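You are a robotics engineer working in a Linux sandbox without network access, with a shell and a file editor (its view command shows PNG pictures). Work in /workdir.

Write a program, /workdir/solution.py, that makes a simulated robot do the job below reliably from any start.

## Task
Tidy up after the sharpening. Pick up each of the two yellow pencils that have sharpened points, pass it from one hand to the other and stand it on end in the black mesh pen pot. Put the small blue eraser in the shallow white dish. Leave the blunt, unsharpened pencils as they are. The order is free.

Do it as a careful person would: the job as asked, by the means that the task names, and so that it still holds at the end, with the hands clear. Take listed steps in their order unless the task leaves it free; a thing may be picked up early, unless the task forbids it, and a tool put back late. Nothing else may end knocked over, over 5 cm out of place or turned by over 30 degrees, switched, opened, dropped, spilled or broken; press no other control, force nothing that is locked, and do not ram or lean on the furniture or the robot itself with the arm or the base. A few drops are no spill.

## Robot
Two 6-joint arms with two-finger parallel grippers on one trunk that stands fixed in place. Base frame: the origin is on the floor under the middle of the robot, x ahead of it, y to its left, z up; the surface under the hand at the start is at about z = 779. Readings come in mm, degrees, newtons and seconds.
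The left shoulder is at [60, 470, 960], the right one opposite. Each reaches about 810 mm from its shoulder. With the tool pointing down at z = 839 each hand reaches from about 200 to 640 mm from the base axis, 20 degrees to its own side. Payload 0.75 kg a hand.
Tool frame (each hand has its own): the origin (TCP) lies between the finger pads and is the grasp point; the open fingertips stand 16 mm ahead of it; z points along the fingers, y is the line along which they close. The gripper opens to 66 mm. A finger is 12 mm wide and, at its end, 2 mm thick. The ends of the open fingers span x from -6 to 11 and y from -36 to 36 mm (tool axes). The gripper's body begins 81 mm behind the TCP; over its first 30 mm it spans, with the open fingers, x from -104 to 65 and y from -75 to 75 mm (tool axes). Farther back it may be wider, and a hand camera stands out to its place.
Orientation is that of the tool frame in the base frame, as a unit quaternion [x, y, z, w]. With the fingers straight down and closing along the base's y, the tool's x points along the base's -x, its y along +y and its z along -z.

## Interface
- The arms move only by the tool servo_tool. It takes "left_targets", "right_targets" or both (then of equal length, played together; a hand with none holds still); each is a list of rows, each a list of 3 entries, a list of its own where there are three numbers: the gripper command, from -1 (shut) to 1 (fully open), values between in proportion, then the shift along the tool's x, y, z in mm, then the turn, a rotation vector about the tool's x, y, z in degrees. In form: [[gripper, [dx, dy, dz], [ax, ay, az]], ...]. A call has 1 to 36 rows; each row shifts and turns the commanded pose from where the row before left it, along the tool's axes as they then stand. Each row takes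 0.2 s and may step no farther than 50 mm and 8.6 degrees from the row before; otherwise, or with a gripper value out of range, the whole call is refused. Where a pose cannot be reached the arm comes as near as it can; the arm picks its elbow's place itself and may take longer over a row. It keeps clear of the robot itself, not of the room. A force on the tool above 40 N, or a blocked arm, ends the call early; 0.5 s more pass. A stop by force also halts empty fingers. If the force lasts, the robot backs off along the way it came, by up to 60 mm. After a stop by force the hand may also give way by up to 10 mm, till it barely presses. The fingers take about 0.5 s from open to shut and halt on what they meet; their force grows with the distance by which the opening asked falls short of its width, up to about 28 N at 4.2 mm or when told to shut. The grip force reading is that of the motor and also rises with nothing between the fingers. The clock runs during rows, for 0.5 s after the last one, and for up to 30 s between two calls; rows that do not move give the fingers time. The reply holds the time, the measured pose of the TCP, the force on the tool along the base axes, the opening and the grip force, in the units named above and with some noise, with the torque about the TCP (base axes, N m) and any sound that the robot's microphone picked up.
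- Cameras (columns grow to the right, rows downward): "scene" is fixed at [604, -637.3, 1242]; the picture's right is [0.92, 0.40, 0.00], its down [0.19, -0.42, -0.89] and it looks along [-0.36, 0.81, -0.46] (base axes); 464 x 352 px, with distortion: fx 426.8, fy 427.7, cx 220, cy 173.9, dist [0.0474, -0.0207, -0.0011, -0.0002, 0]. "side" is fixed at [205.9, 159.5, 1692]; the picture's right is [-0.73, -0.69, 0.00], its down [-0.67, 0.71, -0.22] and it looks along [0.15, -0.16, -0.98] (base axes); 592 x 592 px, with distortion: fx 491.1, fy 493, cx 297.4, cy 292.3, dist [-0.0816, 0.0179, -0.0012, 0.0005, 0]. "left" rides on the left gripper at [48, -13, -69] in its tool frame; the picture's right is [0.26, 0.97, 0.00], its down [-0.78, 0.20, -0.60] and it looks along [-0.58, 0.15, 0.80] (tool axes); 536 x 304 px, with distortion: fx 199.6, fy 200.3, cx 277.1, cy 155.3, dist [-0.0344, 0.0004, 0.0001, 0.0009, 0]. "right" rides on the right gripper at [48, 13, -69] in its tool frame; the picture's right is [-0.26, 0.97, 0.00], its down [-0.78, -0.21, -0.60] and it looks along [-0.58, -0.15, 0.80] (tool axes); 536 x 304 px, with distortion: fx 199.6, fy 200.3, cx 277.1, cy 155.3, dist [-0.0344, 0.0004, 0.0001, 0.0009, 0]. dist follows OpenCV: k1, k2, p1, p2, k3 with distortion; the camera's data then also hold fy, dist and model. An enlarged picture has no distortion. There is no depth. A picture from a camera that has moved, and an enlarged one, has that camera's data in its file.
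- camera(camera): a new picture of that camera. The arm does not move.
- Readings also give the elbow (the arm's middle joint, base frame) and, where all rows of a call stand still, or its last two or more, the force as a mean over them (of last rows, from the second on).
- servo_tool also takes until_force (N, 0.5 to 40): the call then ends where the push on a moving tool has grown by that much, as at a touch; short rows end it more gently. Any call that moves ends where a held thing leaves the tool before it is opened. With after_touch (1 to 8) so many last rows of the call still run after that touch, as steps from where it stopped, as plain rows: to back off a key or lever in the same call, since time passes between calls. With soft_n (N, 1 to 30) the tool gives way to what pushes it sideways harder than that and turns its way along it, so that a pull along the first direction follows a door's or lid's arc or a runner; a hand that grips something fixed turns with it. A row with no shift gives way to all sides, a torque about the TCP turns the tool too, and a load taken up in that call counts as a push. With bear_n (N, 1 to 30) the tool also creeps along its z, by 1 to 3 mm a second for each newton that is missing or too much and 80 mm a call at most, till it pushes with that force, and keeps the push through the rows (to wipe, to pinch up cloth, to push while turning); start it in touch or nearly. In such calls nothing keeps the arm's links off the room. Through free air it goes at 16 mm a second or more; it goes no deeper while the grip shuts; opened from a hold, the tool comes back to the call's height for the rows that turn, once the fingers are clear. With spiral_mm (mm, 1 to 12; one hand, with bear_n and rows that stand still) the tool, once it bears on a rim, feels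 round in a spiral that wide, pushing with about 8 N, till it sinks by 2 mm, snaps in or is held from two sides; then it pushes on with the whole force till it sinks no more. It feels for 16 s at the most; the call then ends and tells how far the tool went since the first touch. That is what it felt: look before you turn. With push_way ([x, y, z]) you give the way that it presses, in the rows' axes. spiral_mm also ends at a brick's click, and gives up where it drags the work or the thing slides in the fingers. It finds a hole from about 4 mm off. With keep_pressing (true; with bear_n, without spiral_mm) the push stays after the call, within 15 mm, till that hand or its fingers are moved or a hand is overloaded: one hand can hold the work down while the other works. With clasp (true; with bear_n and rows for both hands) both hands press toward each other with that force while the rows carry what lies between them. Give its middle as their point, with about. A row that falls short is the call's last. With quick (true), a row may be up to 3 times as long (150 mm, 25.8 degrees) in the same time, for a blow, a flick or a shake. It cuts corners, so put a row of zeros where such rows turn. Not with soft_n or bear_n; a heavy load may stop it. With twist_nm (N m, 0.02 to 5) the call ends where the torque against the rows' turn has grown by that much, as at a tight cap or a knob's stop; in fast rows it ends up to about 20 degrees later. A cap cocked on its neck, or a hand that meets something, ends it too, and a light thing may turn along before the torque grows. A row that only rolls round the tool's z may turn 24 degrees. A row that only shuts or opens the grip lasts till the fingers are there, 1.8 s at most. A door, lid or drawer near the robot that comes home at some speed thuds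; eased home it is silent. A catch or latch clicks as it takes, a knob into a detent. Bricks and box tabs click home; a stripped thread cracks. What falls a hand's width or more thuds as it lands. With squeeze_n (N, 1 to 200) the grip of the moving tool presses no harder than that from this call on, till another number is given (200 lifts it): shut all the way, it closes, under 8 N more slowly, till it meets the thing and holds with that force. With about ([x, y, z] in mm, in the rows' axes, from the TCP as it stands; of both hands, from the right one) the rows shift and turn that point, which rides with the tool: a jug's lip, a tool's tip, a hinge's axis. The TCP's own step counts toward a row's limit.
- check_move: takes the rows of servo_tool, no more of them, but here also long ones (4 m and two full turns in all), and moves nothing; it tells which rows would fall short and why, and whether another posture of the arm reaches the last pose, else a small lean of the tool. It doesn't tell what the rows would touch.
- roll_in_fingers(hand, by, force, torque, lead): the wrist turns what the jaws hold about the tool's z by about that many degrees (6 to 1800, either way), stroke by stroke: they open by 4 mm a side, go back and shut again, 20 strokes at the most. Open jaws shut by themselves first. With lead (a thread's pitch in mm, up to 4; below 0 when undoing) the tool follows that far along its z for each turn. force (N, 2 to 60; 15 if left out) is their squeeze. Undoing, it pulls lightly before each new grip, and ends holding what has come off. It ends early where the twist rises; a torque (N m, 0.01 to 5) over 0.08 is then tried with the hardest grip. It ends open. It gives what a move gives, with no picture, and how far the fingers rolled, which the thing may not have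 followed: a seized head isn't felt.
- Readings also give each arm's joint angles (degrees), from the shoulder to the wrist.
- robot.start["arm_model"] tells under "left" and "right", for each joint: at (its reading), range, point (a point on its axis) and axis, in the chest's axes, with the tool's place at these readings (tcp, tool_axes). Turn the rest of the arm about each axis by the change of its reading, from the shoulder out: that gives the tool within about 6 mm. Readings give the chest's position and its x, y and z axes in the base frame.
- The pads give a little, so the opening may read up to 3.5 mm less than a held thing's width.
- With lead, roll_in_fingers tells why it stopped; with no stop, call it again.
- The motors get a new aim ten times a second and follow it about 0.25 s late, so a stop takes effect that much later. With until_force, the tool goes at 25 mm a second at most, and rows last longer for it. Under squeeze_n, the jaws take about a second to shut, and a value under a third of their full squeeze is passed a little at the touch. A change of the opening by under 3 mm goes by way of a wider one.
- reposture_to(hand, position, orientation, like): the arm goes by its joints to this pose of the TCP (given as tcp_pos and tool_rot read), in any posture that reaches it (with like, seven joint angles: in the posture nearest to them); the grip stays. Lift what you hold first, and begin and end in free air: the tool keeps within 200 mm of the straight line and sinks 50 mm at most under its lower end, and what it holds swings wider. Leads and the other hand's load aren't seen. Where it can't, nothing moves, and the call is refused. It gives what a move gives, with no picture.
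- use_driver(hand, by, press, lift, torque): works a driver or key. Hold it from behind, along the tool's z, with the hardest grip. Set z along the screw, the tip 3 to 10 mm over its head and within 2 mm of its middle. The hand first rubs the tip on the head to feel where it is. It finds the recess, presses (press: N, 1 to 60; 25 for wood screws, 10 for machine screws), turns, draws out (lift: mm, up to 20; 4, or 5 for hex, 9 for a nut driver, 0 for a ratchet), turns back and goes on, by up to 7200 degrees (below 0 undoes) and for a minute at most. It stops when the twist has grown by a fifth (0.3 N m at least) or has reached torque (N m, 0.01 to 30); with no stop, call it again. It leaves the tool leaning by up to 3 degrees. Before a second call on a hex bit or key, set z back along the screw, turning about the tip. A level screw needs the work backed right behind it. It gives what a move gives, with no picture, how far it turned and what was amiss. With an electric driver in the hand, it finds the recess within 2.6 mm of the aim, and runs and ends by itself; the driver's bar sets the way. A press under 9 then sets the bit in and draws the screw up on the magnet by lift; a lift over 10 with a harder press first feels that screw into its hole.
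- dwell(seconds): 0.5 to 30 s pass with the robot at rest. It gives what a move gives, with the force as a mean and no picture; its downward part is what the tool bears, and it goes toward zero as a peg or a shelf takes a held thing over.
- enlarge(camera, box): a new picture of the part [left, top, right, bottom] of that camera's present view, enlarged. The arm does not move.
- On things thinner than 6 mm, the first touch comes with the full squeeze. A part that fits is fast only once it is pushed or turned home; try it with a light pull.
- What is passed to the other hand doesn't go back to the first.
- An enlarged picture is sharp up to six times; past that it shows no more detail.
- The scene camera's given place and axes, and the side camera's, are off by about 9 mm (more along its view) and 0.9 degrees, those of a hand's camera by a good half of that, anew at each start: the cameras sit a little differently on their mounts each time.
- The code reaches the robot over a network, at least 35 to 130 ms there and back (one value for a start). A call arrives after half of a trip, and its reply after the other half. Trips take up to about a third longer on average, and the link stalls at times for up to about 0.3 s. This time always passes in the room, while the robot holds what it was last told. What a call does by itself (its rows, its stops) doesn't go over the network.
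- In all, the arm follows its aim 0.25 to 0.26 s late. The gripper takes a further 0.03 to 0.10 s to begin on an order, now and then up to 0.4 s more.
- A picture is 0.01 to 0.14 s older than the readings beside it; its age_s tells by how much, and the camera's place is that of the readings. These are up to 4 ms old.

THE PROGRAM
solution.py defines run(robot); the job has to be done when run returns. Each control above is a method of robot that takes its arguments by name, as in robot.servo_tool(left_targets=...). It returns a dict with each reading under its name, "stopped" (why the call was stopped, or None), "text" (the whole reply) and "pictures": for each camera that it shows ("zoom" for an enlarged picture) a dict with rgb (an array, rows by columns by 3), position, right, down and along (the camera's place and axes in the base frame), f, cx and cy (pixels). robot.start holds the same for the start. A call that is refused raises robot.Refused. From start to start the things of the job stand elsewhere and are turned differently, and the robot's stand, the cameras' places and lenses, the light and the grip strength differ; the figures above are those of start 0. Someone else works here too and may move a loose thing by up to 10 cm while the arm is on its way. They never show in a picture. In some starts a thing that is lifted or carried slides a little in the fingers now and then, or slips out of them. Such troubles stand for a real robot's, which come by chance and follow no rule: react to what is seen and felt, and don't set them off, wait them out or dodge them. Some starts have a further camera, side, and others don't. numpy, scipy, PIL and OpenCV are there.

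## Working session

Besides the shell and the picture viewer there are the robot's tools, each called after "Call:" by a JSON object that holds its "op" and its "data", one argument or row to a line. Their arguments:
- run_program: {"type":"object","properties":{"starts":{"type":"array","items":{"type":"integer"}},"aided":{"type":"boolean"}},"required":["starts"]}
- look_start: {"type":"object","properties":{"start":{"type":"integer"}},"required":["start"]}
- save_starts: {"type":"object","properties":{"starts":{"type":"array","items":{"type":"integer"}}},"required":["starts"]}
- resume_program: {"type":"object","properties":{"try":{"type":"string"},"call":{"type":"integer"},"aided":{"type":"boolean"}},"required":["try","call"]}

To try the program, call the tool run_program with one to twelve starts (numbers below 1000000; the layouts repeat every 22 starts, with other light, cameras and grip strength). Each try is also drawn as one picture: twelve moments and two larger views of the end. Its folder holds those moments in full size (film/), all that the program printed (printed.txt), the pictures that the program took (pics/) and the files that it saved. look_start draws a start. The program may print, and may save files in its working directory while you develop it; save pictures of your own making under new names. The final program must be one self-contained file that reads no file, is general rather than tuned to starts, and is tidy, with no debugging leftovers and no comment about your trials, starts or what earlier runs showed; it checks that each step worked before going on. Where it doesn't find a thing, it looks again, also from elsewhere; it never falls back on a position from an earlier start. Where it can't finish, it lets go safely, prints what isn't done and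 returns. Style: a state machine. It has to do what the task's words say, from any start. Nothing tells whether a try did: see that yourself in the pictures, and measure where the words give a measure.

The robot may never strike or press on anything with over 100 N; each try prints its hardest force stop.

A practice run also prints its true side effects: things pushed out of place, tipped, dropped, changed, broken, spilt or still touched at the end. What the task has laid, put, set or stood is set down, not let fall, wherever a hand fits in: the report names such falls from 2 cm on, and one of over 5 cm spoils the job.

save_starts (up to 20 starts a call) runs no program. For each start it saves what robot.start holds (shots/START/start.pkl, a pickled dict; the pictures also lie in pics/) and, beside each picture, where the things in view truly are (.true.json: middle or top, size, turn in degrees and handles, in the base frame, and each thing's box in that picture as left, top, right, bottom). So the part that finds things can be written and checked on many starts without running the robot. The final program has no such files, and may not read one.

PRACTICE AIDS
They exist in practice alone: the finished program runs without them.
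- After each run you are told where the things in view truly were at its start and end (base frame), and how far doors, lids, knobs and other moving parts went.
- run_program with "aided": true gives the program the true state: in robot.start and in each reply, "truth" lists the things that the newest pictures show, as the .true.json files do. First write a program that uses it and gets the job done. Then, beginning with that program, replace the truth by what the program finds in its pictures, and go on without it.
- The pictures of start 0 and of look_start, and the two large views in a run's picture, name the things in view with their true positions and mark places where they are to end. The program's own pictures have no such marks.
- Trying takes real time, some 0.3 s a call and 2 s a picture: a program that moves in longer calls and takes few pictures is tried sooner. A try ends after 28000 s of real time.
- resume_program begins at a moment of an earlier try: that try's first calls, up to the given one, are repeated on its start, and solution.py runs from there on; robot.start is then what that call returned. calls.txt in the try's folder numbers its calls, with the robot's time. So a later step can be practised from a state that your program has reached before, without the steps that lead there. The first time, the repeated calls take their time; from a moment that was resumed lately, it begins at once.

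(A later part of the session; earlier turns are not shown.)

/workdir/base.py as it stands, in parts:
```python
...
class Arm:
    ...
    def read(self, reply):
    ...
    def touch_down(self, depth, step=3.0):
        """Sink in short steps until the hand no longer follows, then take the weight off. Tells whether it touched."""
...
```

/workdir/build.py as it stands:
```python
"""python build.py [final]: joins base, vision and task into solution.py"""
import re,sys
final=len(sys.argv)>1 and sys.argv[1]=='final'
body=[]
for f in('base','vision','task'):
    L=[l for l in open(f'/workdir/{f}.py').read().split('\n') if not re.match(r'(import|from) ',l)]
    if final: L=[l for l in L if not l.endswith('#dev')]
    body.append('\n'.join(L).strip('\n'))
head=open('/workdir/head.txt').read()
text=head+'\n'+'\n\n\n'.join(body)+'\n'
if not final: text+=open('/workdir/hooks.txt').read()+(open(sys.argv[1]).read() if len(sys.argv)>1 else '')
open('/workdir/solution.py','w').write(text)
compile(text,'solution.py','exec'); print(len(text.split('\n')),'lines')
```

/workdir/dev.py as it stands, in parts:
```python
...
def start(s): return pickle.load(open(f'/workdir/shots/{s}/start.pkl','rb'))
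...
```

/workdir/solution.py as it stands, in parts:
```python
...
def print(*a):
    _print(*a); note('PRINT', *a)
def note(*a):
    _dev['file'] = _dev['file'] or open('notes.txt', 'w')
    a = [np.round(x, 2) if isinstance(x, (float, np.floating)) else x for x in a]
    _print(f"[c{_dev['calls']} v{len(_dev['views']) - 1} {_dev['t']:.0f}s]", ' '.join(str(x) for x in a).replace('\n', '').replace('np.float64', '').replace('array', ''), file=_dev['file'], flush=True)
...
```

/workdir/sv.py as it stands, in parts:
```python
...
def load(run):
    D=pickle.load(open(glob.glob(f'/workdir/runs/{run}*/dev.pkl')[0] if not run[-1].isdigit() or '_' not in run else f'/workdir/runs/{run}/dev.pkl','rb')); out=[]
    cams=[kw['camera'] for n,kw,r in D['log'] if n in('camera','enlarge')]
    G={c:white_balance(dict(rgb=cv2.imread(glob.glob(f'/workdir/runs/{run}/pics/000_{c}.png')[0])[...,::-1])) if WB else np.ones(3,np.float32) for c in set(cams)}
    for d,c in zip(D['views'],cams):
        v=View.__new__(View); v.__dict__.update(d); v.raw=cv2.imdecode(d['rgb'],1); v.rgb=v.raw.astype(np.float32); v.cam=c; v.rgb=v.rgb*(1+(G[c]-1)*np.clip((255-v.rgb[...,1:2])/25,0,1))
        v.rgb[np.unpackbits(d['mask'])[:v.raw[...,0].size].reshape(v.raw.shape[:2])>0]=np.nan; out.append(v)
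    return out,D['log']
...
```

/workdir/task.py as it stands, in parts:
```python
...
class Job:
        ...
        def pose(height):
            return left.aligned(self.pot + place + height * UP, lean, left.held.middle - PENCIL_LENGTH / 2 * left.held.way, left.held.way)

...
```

```bash
cd /workdir && sed -n 400,780p task.py; cat hooks.txt
```

```text
            self.hover(hand, place, yaw, tilt, 13)
        raise Trouble("the fingers did not come down round the thing")

    def take_pencil(self, hand, grip, offset):
        """Lift a lying pencil, gripping it so far ahead of its middle."""
        expected = np.array([-0.5, 0.5]) * PAINT_LENGTH - offset

        def refind(view, place, yaw):
            trace = trace_pencil(view, place - 0.4 * offset * level(yaw), level(yaw), 25, 10)
            if trace is None:
                raise Trouble("the pencil is not where it was")
            near, far = (view.on_level(end, place[2]) for end in trace.ends)
            way = unit(far - near)
            errors = (np.array([near, far]) - place) @ way - expected
            note('refind', errors, (near - place) @ level(yaw + 90)) #dev
            if np.abs(errors).min() > 22 or np.linalg.norm(far - near) < 40:
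                raise Trouble("the pencil has been moved")
            slide = errors[int(offset > 0)] if np.abs(errors).max() < 35 and abs(errors[1] - errors[0]) < 14 else 0.0
            return near + ((place - near) @ way + slide) * way, heading(way)

        place, yaw = self.straddle(hand, grip, 34, 10, refind)
        middle = place - offset * level(yaw)
        hand.grasp("pencil", PENCIL_GAPS, middle, level(yaw))
        if place[2] > BOARD - 4:
            self.bare += [middle + along * level(yaw) for along in (-63, -45, -20, 5)]
        self.lost_at = middle
        self.rise(hand, place[2] + 90)

    def take_eraser(self, hand, seen):
        def refind(view, place, yaw):
            found = [seen for seen in find_erasers(view, place, (45, 45)) if seen.score > 0.3]
            seen = min(found, key=lambda seen: np.linalg.norm(seen.pos - place), default=None)
            if seen is None or np.linalg.norm(seen.pos - place) > 35:
                raise Trouble("the eraser is not where it was")
            return seen.pos, yaw + wrap(seen.yaw - yaw, 90)

        grip = self.grip_pose(hand, [(12 * (k % 2), seen.pos, seen.yaw + 90 * k) for k in range(4)], ERASER_TILTS)
        endwise = grip is not None and abs(wrap(grip[1] - seen.yaw, 180)) > 45
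        place, yaw = self.straddle(hand, grip, 56 if endwise else 44, 5, refind)
        hand.grasp("eraser", ERASER_GAPS, place, level(yaw))
        self.rise(hand, place[2] + 50)

    def spare_places(self):
        """Places between the hands, clear of the pot and the dish, for when no place is known to be bare."""
        taken = [thing for thing in (self.pot, self.dish and self.dish.pos) if thing is not None]
        places = (np.array([x, y, BOARD + 4]) for x in (330, 400, 470) for y in (-60, 0, 60))
        return [place for place in places if all(np.linalg.norm(place - thing) > 110 for thing in taken)]

    def set_down(self, hand, depth):
        if not hand.touch_down(depth):
            hand.check_hold()
            raise Trouble("there is nothing to set it on")
        hand.release(hand.gap + 9)
        self.rise(hand, hand.pos[2] + 55)
        hand.grip = 1.0

    # Watching the pot with the right hand's camera

    def watch_pot(self, side):
        """A picture of the pot from one of two sides."""
        rim = self.pot + POT_DEPTH * UP
        yaws = self.left.bearing(rim) + np.array([[70, 76], [114, 106, 98]][side])
        view = self.look_at(self.right, rim, yaws, 345, 23, (32, 40, 48))
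        if view is None:
            raise Trouble("the right hand cannot watch the pot")
        return view

    def see_pot(self, view):
        """The middles of the pot's floor and rim, as a view shows them."""
        seen = max(find_pots(view, self.pot, (130, 130)), key=lambda seen: seen.score, default=None)
        rim = seen and fit_rim(view, seen.pos)
        if seen is None or seen.score < 0.35 or rim.score < 0.16:
            note('pot?', seen, rim) #dev
            self.pot_lost = True
            raise Trouble("the pot is not in sight")
        note('pot', seen.score, seen.pos - self.pot, rim.score, rim.pos - POT_DEPTH * UP - self.pot) #dev
        if np.linalg.norm((rim.pos - self.pot)[:2]) > 60:
            self.pot = np.r_[rim.pos[:2], self.pot[2]]
        return fit_floor(view, seen.pos).pos, rim.pos

    def measure_held_pencil(self, sides):
        """The foot and direction of the pencil in the left hand, from the middle of the pot's floor, and how the pot was last seen."""
        left, sights = self.left, []
        for side in sides:
            picture = self.watch_pot(side)
            floor, rim = self.see_pot(picture)
            view = anchored(picture, floor, rim)
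            trace = trace_pencil(view, left.pos + left.rot @ left.held.middle - rim + POT_DEPTH * UP, left.rot @ left.held.way, 50, 18)
            if trace is None or np.linalg.norm(trace.ends[1] - trace.ends[0]) < 70:
                left.open_to(0.0)
                left.check_hold()
                raise Trouble("the pencil is not seen over the pot")
            mark(view, trace.ends, [0, 0, 0], POT_DEPTH * UP) #dev
            sights.append([view.pos, *trace.ends])
        ends = cross_sights(sights)
        way = unit(ends[0, 1] - ends[0, 0])
        note('ends', ends.reshape(-1, 3)) #dev
        return max(ends[:, 0], key=lambda end: end[2]) - way * (PENCIL_LENGTH - PAINT_LENGTH) / 2, way, (picture, floor, rim)

    def see_offered_pencil(self, grip, way, slack, swing):
        """Where the left hand is to take the upright pencil, and the pencil's direction, by the left camera."""
        view, stub = self.left.look(), PAINT_LENGTH / 2 - HIGH_GRIP
        trace = trace_pencil(view, grip - 25 * way, way, slack, swing)
        if trace is None or np.linalg.norm(trace.ends[1] - trace.ends[0]) < 20:
            raise Trouble("the left hand does not see the pencil")
        mark(view, trace.ends) #dev
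        top, way = trace.ends[1], unit(trace.ends[1] - trace.ends[0])
        top = range_pencil(self.left.enlarge(view, top - 14 * way + box_points((-12, 12), (-12, 12), (-13, 13))), top, way)
        _dev['views'][-1]['trace'] = (trace.ends[1], way, top, self.left.pos, self.left.rot) #dev
        if top is None:
            raise Trouble("the pencil's width is not clear")
        return top - stub * way, way

    def free_line(self):
        """The foot and direction for the next pencil that keep its way down clear of the wall and of other pencils."""
        axes = turn([0, 0, self.left.bearing(self.pot)])
        options = []
        for ahead, aside, splay in itertools.product(range(-20, -3, 4), range(-20, 21, 4), (-5, 0, 5)):
            foot, way = axes @ [ahead, aside, 0.0], axes @ turn([splay, LEAN, 0]) @ UP
            swept = foot + np.arange(0, 170, 6)[:, None, None] * way + np.arange(0, 130, 6)[:, None] * UP
            rooms = [POT_RADIUS - np.hypot(*end[:2]) for end in (foot, foot + way * POT_DEPTH / way[2])]
            rooms += [line_distance(swept, other + 95 * along, along, 95).min() for other, along in self.standing]
            options.append((min(rooms) - abs(splay) / 5, foot, way))
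        note('free line', max(options, key=lambda option: option[0])) #dev
        return max(options, key=lambda option: option[0])[1:]

    # The states

    def survey(self):
        if self.dish is None and self.tries["eraser"] > 0:
            self.task = "eraser"
            self.locate_dish()
        if self.pot is None and self.tries["pencil"] > 0:
            self.task = "pencil"
            self.locate_pot(self.left)
        return State.CHOOSE

    def choose(self):
        left, right = self.hands
        held = left.held or right.held
        if not held and (self.pot is None and self.tries["pencil"] > 0 or self.dish is None and self.tries["eraser"] > 0):
            return State.SURVEY
        if held:
            self.task = held.name
        elif self.tries["pencil"] > 0 and (self.pot_changed or len(self.standing) < PENCILS_WANTED):
            self.task = "pencil"
        elif self.tries["eraser"] > 0 and not self.eraser_done:
            self.task = "eraser"
        else:
            return State.FINISH
        if self.task == "pencil" and self.pot_changed and not held:
            return State.CHECK_POT
        self.tries[self.task] -= 1
        if not held:
            return State.PICK_PENCIL if self.task == "pencil" else State.PICK_ERASER
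        holder = left if left.held else right
        holder.hold_tries -= 1
        if self.tries[self.task] < 0 or holder.hold_tries < 0:
            return State.LAY_DOWN
        if self.task == "eraser":
            return State.PLACE_ERASER if left.held and self.dish else State.LAY_DOWN
        return State.PASS_PENCIL if right.held else State.STAND_PENCIL if self.passed > len(self.standing) else State.LAY_DOWN

    def pick_pencil(self):
        """A pencil that has been passed and then lost stays with the left hand, where that can take it by its far end."""
        left, right = self.hands
        left.grip = right.grip = 1.0
        all_passed = self.passed == PENCILS_WANTED
        known = self.untouched or (None if self.lost_at is None else Sighting(1.0, np.r_[self.lost_at[:2], BOARD + 4], 0.0))
        hand, seen = self.locate("sharpened pencil", [left, right] if all_passed else [right, left], self.lying_pencils,
                                 BOARD + PENCIL_BREADTH / 2, self.inspect_pencil, known)
        if self.lost_at is not None:
            fresh = self.untouched and np.linalg.norm(seen.pos - self.untouched.pos) < 25 and abs(wrap(seen.yaw - self.untouched.yaw, 180)) < 9
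            if not fresh and (hand is right or not all_passed):
                self.passed = len(self.standing)
            if fresh:
                self.untouched = None
        offset, tilts = (LOW_GRIP, (8, 15, 22, 29, 36)) if hand is right else (HIGH_GRIP, (-16, -8, 0, 8))
        grip = self.grip_pose(hand, [(0, seen.pos + offset * level(yaw), yaw) for yaw in (seen.yaw, seen.yaw + 180)], tilts)
        if grip is None and hand is left:
            self.passed, offset = len(self.standing), LOW_GRIP
            grip = self.grip_pose(hand, [(0, seen.pos + offset * level(yaw), yaw) for yaw in (seen.yaw, seen.yaw + 180)], (8, 22, 36))
        self.take_pencil(hand, grip, offset)
        return State.PASS_PENCIL if hand is right else State.STAND_PENCIL if self.passed > len(self.standing) else State.LAY_DOWN

    def pass_pencil(self):
        left, right = self.hands
        slant = max(right.held.way[2], 0.0)
        self.lost_at = place = np.array([425.0, min(-55.0, self.pot[1] - 140), BOARD + 165 + 190 * slant])
        poses = [right.aligned(place, turn(lean * level(right.bearing(place) + 90)) @ UP, right.held.middle, right.held.way)
                 for lean in range(0, 24, 4)]
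        self.travel(right, *next((pose for pose in poses if right.reaches(*pose)), poses[0]))
        way = right.rot @ right.held.way
        grip = right.pos + right.rot @ right.held.middle + HIGH_GRIP * way

        own_way = attitude(0, TAKING_TILT).T @ UP
        left.grip = 1.0
        pos = grip + left.facing(grip, TAKING_TILT) @ [25.0, 0.0, -85.0]
        self.travel(left, pos, left.facing(pos, TAKING_TILT))
        grip, way = self.see_offered_pencil(grip, way, 50, 18)
        if way[2] < 0.85 or np.hypot(*(grip - right.pos)[:2]) > 80 or not 55 < (grip - right.pos)[2] < 175:
            raise Trouble("the pencil does not stand as expected in the right hand")
        for back in (34.0, 0.0, 0.0, 0.0, 0.0):
            left.move(*left.aligned(grip, way, TAKING_PLACE + [0, 0, back], own_way), within=2.5)
            grip, way = self.see_offered_pencil(grip, way, 22, 8)
            error = left.rot.T @ (grip - left.pos) - TAKING_PLACE
            note('taking', error, left.rot.T @ way, grip - right.pos) #dev
            if np.all(np.abs(error) < [8.0, 3.0, 3.5]):
                break
        else:
            raise Trouble("the left fingers did not come round the pencil")
        right.open_to(0.0)
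        right.check_hold()
        left.grasp("pencil", PENCIL_GAPS, grip - HIGH_GRIP * way, way)
        self.passed += 1
        right.held = None
        right.open_to(FULL_GAP)
        right.back_off(80)
        left.open_to(0.0)
        left.check_hold()
        return State.STAND_PENCIL

    def stand_pencil(self):
        left, right = self.hands
        if self.pot_lost:
            self.withdraw(left)
            self.locate_pot(right)
        place, lean = self.free_line()
        self.pot_changed, self.lost_at, above = True, self.pot, POT_DEPTH + 32.0

        def pose(height):
            return left.aligned(self.pot + place + height * UP, lean, left.held.middle - PENCIL_LENGTH / 2 * left.held.way, left.held.way)

        for attempt in range(4):
            self.travel(left, *pose(above), within=2.5)
            foot, way, (before, floor, rim) = self.measure_held_pencil((1, 0) if attempt % 2 else (0, 1))
            middle, own_way = left.held.middle, left.held.way
            grip = left.pos + left.rot @ (middle - middle @ own_way * own_way)
            end = grip - way * (grip[2] - self.pot[2] - foot[2]) / way[2]
            note('foot', foot - place - above * UP, way, lean, np.linalg.norm(grip - end)) #dev
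            if way @ lean < 0.7 or not 105 < np.linalg.norm(grip - end) < 210:
                raise Trouble("the pencil does not hang as expected in the left hand")
            left.held = left.held._replace(middle=left.rot.T @ (end + PENCIL_LENGTH / 2 * way - left.pos), way=left.rot.T @ way)
            self.pot = np.r_[(end - foot)[:2], self.pot[2]]
            if np.linalg.norm((foot - place)[:2]) < 22 and abs(foot[2] - above) < 22 and way @ lean > np.cos(np.radians(8)):
                break
        else:
            raise Trouble("the pencil could not be brought over the pot")
        for height in (POT_DEPTH + 20, POT_DEPTH / 2 + 10, 20):
            left.move(*pose(height), speed=100, within=3.0)
            left.check_hold()
        view = right.look()
        note('floor again', likeness(before, view, floor, POT_RADIUS + 20)) #dev
        if likeness(before, view, floor, POT_RADIUS + 20) < 0.75:
            raise Trouble("the pot has shifted")
        view = anchored(view, floor, rim)
        trace = trace_pencil(view, place + 20 * UP + PENCIL_LENGTH / 2 * lean, lean, 20, 10)
        if trace: note('inside', trace.ends - place - 20 * UP, line_distance(trace.ends, place + 20 * UP, lean, 300)); mark(view, trace.ends) #dev
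        if trace is None:
            raise Trouble("the pencil is not seen in the pot")
        touched = left.touch_down(38, 2.5)
        note('touched', touched, left.pos - pose(0)[0]) #dev
        left.release(36)
        left.back_off(60)
        self.rise(left, self.pot[2] + 270)
        return State.CHECK_POT

    def check_pot(self):
        self.withdraw(self.left)
        if self.pot_lost:
            self.locate_pot(self.right)
        views = []
        for side in (1, 0):
            view = self.watch_pot(side)
            floor, rim = self.see_pot(view)
            views.append(anchored(self.right.enlarge(view, rim + box_points((-65, 65), (-65, 65), (0, 70))), floor, rim))
            _dev['views'][-1]['anchor'] = (floor, rim, self.passed) #dev
        self.standing = find_standing_pencils(views)[:self.passed]
        self.pot_changed = False
        return State.CHOOSE

    def pick_eraser(self):
        self.left.grip = self.right.grip = 1.0
        hands, self.relayed = [self.left] if self.relayed else self.hands, False
        hand, self.eraser = self.locate("blue eraser", hands, find_erasers, BOARD + ERASER_SIZE[2] / 2, self.inspect_eraser, self.eraser)
        if self.in_dish(self.eraser.pos):
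            return State.CHECK_DISH
        self.take_eraser(hand, self.eraser)
        return State.PLACE_ERASER if hand is self.left else State.LAY_DOWN

    def lay_down(self):
        """Lay what a hand holds on a bare place within the range of both hands. That is how the eraser gets to the left hand."""
        hand, other = self.hands if self.left.held else self.hands[::-1]
        self.withdraw(other)
        name, places = hand.held.name, [(0, place) for place in self.bare] + [(40, place) for place in self.spare_places()]
        if name == "eraser":
            choices = [(cost + 1.5 * min(self.grip_options(self.left, place, yaw, ERASER_TILTS), default=[60])[0], place, yaw)
                       for cost, place in places for yaw in range(-60, 61, 20)]
            grip = self.grip_pose(hand, choices, ERASER_TILTS)
        else:
            flat = np.degrees(np.arctan2(hand.held.way[2], -hand.held.way[0]))
            grip = self.grip_pose(hand, [(cost + abs(yaw) / 10, place, yaw) for cost, place in places for yaw in range(-90, 91, 30)], [flat])
        if grip is None:
            raise Trouble(f"the {hand.side} hand finds no place for the {name}")
        if name == "eraser":
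            self.eraser, self.relayed = Sighting(1.0, *grip[:2]), True
        else:
            self.lost_at = grip[0]
            self.bare = [place for place in self.bare if line_distance(place, grip[0], level(grip[1]), PENCIL_LENGTH) > 35]
        for height in (55, 18):
            self.hover(hand, *grip, height)
        self.set_down(hand, 60)
        self.withdraw(hand)
        return State.CHOOSE

    def place_eraser(self):
        hand, dish = self.left, self.dish._replace(pos=np.r_[self.dish.pos[:2], TABLE + DISH_RIM + 1])
        sunk, endwise = (DISH_RIM - DISH_FLOOR - ERASER_SIZE[2] / 2) * UP, hand.gap > ERASER_SIZE[:2].mean()
        choices = [(-3 * room, dish.pos + turn([0, 0, dish.yaw]) @ local - sunk, dish.yaw + swing + 90 * endwise + flip)
                   for room, local, swing in free_places(self.dish_view, self.dish) for flip in (0, 180)]
        grip = self.grip_pose(hand, choices, (9, 15, 21, 27))
        if grip is None:
            raise Trouble("the left hand cannot get into the dish")
        place, yaw, tilt = grip
        local, swing = (place - dish.pos) @ turn([0, 0, dish.yaw]), yaw - dish.yaw
        self.eraser = Sighting(1.0, place, yaw)
        view = self.look_at(hand, dish.pos, [yaw, hand.bearing(place)], 250, 9, (tilt, tilt + 10, tilt + 20))
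        for step, height in enumerate((75, 40, 22, 22, 22)):
            seen = refind_dish(view or hand.look(), dish, 12 if step > 1 else 36, self.dish_view, self.dish)
            note('dish', seen.score, seen.pos - dish.pos, seen.yaw - dish.yaw) #dev
            if seen.score < (0.25 if step else 0.4):
                self.dish = None
                raise Trouble("the dish is not where it was")
            dish, view = seen._replace(pos=np.r_[seen.pos[:2], dish.pos[2]]), None
            place = dish.pos + turn([0, 0, dish.yaw]) @ local
            if step > 2 and np.linalg.norm((hand.pos + hand.rot @ hand.held.middle - place)[:2]) < 3:
                break
            self.hover(hand, place, dish.yaw + swing, tilt, height)
        self.set_down(hand, 45)
        return State.CHECK_DISH

    def in_dish(self, place):
        return self.dish is not None and bool(np.all(np.abs((place - self.dish.pos) @ turn([0, 0, self.dish.yaw]))[:2] < DISH_SIZE / 2 - 8))

    def check_dish(self):
        self.locate_dish()
        found = [seen for seen in find_erasers(self.dish_view, self.dish.pos - 9 * UP, (70, 70)) if seen.score > 0.3]
        note('eraser in dish', [((seen.pos - self.dish.pos) @ turn([0, 0, self.dish.yaw]), seen.score) for seen in found]) #dev
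        self.eraser_done = any(self.in_dish(seen.pos) for seen in found)
        if not self.eraser_done:
            raise Trouble("the eraser is not in the dish")
        return State.CHOOSE

    def recover(self):
        """Empty hands open, back off and make way; a hand that still holds something keeps it, lifted clear."""
        for hand in self.hands:
            if hand.held:
                hand.open_to(0.0)
                hand.check_hold()
        if self.left.held:
            self.right.held = None
        for hand in self.hands:
            if not hand.held and np.linalg.norm(hand.pos - hand.home) > 25:
                hand.open_to(max(hand.gap, 30.0))
                hand.back_off(55)
                hand.grip = 1.0
                self.withdraw(hand)
        for hand in self.hands:
            if hand.held:
                self.rise(hand, TABLE + 275 if hand is self.left and hand.holds("pencil") else BOARD + 70)
        return State.CHOOSE

    def finish(self):
        for hand in self.hands:
            self.withdraw(hand)
        return State.END


def run(robot):
    Job(robot).run()


import pickle, time, traceback
np.set_printoptions(precision=2, suppress=True, linewidth=220)
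_dev = dict(views=[], calls=0, log=[], t=0.0, file=None, truth=None)
_print = print
def print(*a):
    _print(*a); note('PRINT', *a)
def note(*a):
    _dev['file'] = _dev['file'] or open('notes.txt', 'w')
    a = [np.round(x, 2) if isinstance(x, (float, np.floating)) else x for x in a]
    _print(f"[c{_dev['calls']} v{len(_dev['views']) - 1} {_dev['t']:.0f}s]", ' '.join(str(x) for x in a).replace('\n', '').replace('np.float64', '').replace('array', ''), file=_dev['file'], flush=True)
def keep(view):
    d = dict(view.__dict__); d['rgb'] = _dev['raw']; d['mask'] = np.packbits(np.isnan(view.rgb[..., 0])); d['marks'] = []; d['truth'] = _dev['truth']
    _dev['views'].append(d)
def mark(view, *points):
    _dev['views'][-1]['marks'] += [p for q in points for p in view.project(np.reshape(q, (-1, 3)))]
class _Proxy:
    def __init__(s, robot): s._r, s.start, s.Refused = robot, robot.start, robot.Refused
    def __getattr__(s, name):
        def call(**kw):
            r = getattr(s._r, name)(**kw); _dev['calls'] += 1; _dev['t'] = r.get('time', _dev['t'])
            if r.get('pictures'):
                p = list(r['pictures'].values())[0]; _dev['raw'] = np.uint8(p['rgb']); _dev['truth'] = r.get('truth')
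                if kw.get('camera') in ('scene', 'side'): keep(View(p, np.ones(3)))
            _dev['log'].append((name, kw, {k: v for k, v in r.items() if k not in ('pictures', 'text')}))
            if r.get('stopped') or r.get('heard'): note('EVENT', r.get('stopped'), r.get('heard'))
            return r
        return call
def experiment(*a): pass
_run = run
def run(robot):
    try: _run(_Proxy(robot))
    except Exception: note('CRASH', traceback.format_exc()); raise
    finally:
        for d in _dev['views']: d['rgb'] = cv2.imencode('.png', d['rgb'])[1]
        pickle.dump(dict(views=_dev['views'], log=_dev['log'], start={k: v for k, v in robot.start.items() if k != 'pictures'}), open('dev.pkl', 'wb'))
```

```bash
cd /workdir && for i in $(seq 0 39); do echo -n "$i:$(ls shots/$i/pics | grep -c 'side.png') "; done; echo; ls runs | tail -20; cat rep.py; cat t22.py; python t22.py 017
```

```text
0:1 1:1 2:1 3:1 4:1 5:1 6:1 7:1 8:1 9:1 10:1 11:1 12:1 13:1 14:1 15:1 16:1 17:1 18:1 19:1 20:1 21:1 22:1 23:1 24:1 25:1 26:1 27:1 28:1 29:1 30:1 31:1 32:1 33:1 34:1 35:1 36:1 37:1 38:1 39:1 
016_start50
016_start51
016_start52
016_start57
016_start59
016_start61
016_start62
016_start64
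017_start46
017_start48
017_start57
017_start59
017_start61
017_start67
017_start70
017_start76
017_start79
017_start81
017_start83
017_start87
"""python rep.py RUNPREFIX: the prints, events and odd notes of each try"""
import sys,glob,re
for run in sorted(f for a in sys.argv[1:] for f in glob.glob(f'runs/{a}*')):
    for l in open(run+'/notes.txt'):
        if re.search('PRINT|EVENT|CRASH|catch up|no touch',l): print(run[5:],l.strip()[:170])
import pickle,sys,glob,re,numpy as np
for run in sorted(f for a in sys.argv[1:] for f in glob.glob(f'runs/{a}*')):
    D=pickle.load(open(run+'/dev.pkl','rb'))
    st=[(int(m[1]),m[2]) for m in re.finditer(r'\[c(\d+) .*\] == (\w+)',open(run+'/notes.txt').read())]
    out={}
    for i,(n,kw,r) in enumerate(D['log']):
        if n!='servo_tool': continue
        h='left' if 'left_targets' in kw else 'right'
        e=r[h+'_joint angles'][3]; F=np.linalg.norm(r[h+'_wrist_force'])
        s=[b for a,b in st if a<=i][-1]
        if e<44 or F>30:
            k=(s,h[0]); o=out.get(k,(99,0,0)); out[k]=(min(o[0],round(e)),max(o[1],round(F)),i+1 if round(e)<o[0] else o[2])
    print(run[5:],out)
017_start46 {('PICK_PENCIL', 'r'): (58, 31, 33), ('PICK_ERASER', 'r'): (48, 36, 172), ('LAY_DOWN', 'r'): (48, 36, 189)}
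017_start48 {}
017_start57 {('PICK_PENCIL', 'r'): (56, 32, 20), ('PICK_ERASER', 'r'): (52, 30, 181), ('LAY_DOWN', 'r'): (46, 31, 199), ('PICK_ERASER', 'l'): (58, 32, 225)}
017_start59 {('PICK_ERASER', 'l'): (56, 32, 201)}
017_start61 {}
017_start67 {('STAND_PENCIL', 'l'): (52, 31, 52)}
017_start70 {('LAY_DOWN', 'r'): (53, 31, 179)}
017_start76 {('PICK_ERASER', 'l'): (50, 30, 219)}
017_start79 {('LAY_DOWN', 'r'): (53, 33, 189), ('PICK_ERASER', 'l'): (52, 30, 225)}
017_start81 {('LAY_DOWN', 'r'): (51, 32, 188), ('PICK_ERASER', 'l'): (50, 32, 190)}
017_start83 {}
017_start87 {('CHECK_POT', 'r'): (50, 33, 72), ('PICK_ERASER', 'l'): (47, 32, 185)}
```

Call:
{"op": "save_starts", "data": {
  "starts": [1000,1001,1002,1003,5004,5005,5006,20007,20008,123456,123457,500001,500002,777777,999998,999999]
}}

```text
shots/1000: start.pkl, pics/000_scene.true.json, pics/000_right.true.json, pics/000_left.true.json, pics/000_side.true.json
shots/1001: start.pkl, pics/000_scene.true.json, pics/000_right.true.json, pics/000_left.true.json, pics/000_side.true.json
shots/1002: start.pkl, pics/000_scene.true.json, pics/000_right.true.json, pics/000_left.true.json, pics/000_side.true.json
shots/1003: start.pkl, pics/000_scene.true.json, pics/000_right.true.json, pics/000_left.true.json, pics/000_side.true.json
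shots/5004: start.pkl, pics/000_scene.true.json, pics/000_right.true.json, pics/000_left.true.json, pics/000_side.true.json
shots/5005: start.pkl, pics/000_scene.true.json, pics/000_right.true.json, pics/000_left.true.json, pics/000_side.true.json
shots/5006: start.pkl, pics/000_scene.true.json, pics/000_right.true.json, pics/000_left.true.json, pics/000_side.true.json
shots/20007: start.pkl, pics/000_scene.true.json, pics/000_right.true.json, pics/000_left.true.json, pics/000_side.true.json
shots/20008: start.pkl, pics/000_scene.true.json, pics/000_right.true.json, pics/000_left.true.json, pics/000_side.true.json
shots/123456: start.pkl, pics/000_scene.true.json, pics/000_right.true.json, pics/000_left.true.json, pics/000_side.true.json
shots/123457: start.pkl, pics/000_scene.true.json, pics/000_right.true.json, pics/000_left.true.json, pics/000_side.true.json
shots/500001: start.pkl, pics/000_scene.true.json, pics/000_right.true.json, pics/000_left.true.json, pics/000_side.true.json
shots/500002: start.pkl, pics/000_scene.true.json, pics/000_right.true.json, pics/000_left.true.json, pics/000_side.true.json
shots/777777: start.pkl, pics/000_scene.true.json, pics/000_right.true.json, pics/000_left.true.json, pics/000_side.true.json
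shots/999998: start.pkl, pics/000_scene.true.json, pics/000_right.true.json, pics/000_left.true.json, pics/000_side.true.json
shots/999999: start.pkl, pics/000_scene.true.json, pics/000_right.true.json, pics/000_left.true.json, pics/000_side.true.json
```

```bash
cd /workdir && python - <<'E'
import pickle,glob
for f in sorted(glob.glob('shots/*/start.pkl'),key=lambda f:int(f.split('/')[1])):
    d=pickle.load(open(f,'rb')); print(f.split('/')[1],list(d['pictures']),end=' | ')
E
```

```text
0 ['scene', 'right', 'left', 'side'] | 1 ['scene', 'right', 'left', 'side'] | 2 ['scene', 'right', 'left', 'side'] | 3 ['scene', 'right', 'left', 'side'] | 4 ['scene', 'right', 'left', 'side'] | 5 ['scene', 'right', 'left', 'side'] | 6 ['scene', 'right', 'left', 'side'] | 7 ['scene', 'right', 'left', 'side'] | 8 ['scene', 'right', 'left', 'side'] | 9 ['scene', 'right', 'left', 'side'] | 10 ['scene', 'right', 'left', 'side'] | 11 ['scene', 'right', 'left', 'side'] | 12 ['scene', 'right', 'left', 'side'] | 13 ['scene', 'right', 'left', 'side'] | 14 ['scene', 'right', 'left', 'side'] | 15 ['scene', 'right', 'left', 'side'] | 16 ['scene', 'right', 'left', 'side'] | 17 ['scene', 'right', 'left', 'side'] | 18 ['scene', 'right', 'left', 'side'] | 19 ['scene', 'right', 'left', 'side'] | 20 ['scene', 'right', 'left', 'side'] | 21 ['scene', 'right', 'left', 'side'] | 22 ['scene', 'right', 'left', 'side'] | 23 ['scene', 'right', 'left', 'side'] | 24 ['scene', 'right', 'left', 'side'] | 25 ['scene', 'right', 'left', 'side'] | 26 ['scene', 'right', 'left', 'side'] | 27 ['scene', 'right', 'left', 'side'] | 28 ['scene', 'right', 'left', 'side'] | 29 ['scene', 'right', 'left', 'side'] | 30 ['scene', 'right', 'left', 'side'] | 31 ['scene', 'right', 'left', 'side'] | 32 ['scene', 'right', 'left', 'side']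 | 33 ['scene', 'right', 'left', 'side'] | 34 ['scene', 'right', 'left', 'side'] | 35 ['scene', 'right', 'left', 'side'] | 36 ['scene', 'right', 'left', 'side'] | 37 ['scene', 'right', 'left', 'side'] | 38 ['scene', 'right', 'left', 'side'] | 39 ['scene', 'right', 'left', 'side'] | 1000 ['scene', 'right', 'left', 'side'] | 1001 ['scene', 'right', 'left', 'side'] | 1002 ['scene', 'right', 'left', 'side'] | 1003 ['scene', 'right', 'left', 'side'] | 5004 ['scene', 'right', 'left', 'side'] | 5005 ['scene', 'right', 'left', 'side'] | 5006 ['scene', 'right', 'left', 'side'] | 20007 ['scene', 'right', 'left', 'side'] | 20008 ['scene', 'right', 'left', 'side'] | 123456 ['scene', 'right', 'left', 'side'] | 123457 ['scene', 'right', 'left', 'side'] | 500001 ['scene', 'right', 'left', 'side'] | 500002 ['scene', 'right', 'left', 'side'] | 777777 ['scene', 'right', 'left', 'side'] | 999998 ['scene', 'right', 'left', 'side'] | 999999 ['scene', 'right', 'left', 'side'] | 
```

```bash
cd /workdir && cp task.py old/task_017.py && cp base.py old/base_017.py && cp vision.py old/vision_017.py && python - <<'E'
s=open('task.py').read()
s=s.replace("""        touched = left.touch_down(38, 2.5)
        note('touched', touched, left.pos - pose(0)[0]) #dev
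""","""        left.touch_down(38, 2.5)
        note('touched', left.pos - pose(0)[0]) #dev
""")
open('task.py','w').write(s)
E
cat > x_noside.txt <<'E'
_run0 = run
def run(robot):
    robot.start["pictures"].pop("side", None)
    _run0(robot)
E
python build.py x_noside.txt; tail -5 solution.py
```

```text
1510 lines
        pickle.dump(dict(views=_dev['views'], log=_dev['log'], start={k: v for k, v in robot.start.items() if k != 'pictures'}), open('dev.pkl', 'wb'))
_run0 = run
def run(robot):
    robot.start["pictures"].pop("side", None)
    _run0(robot)
```

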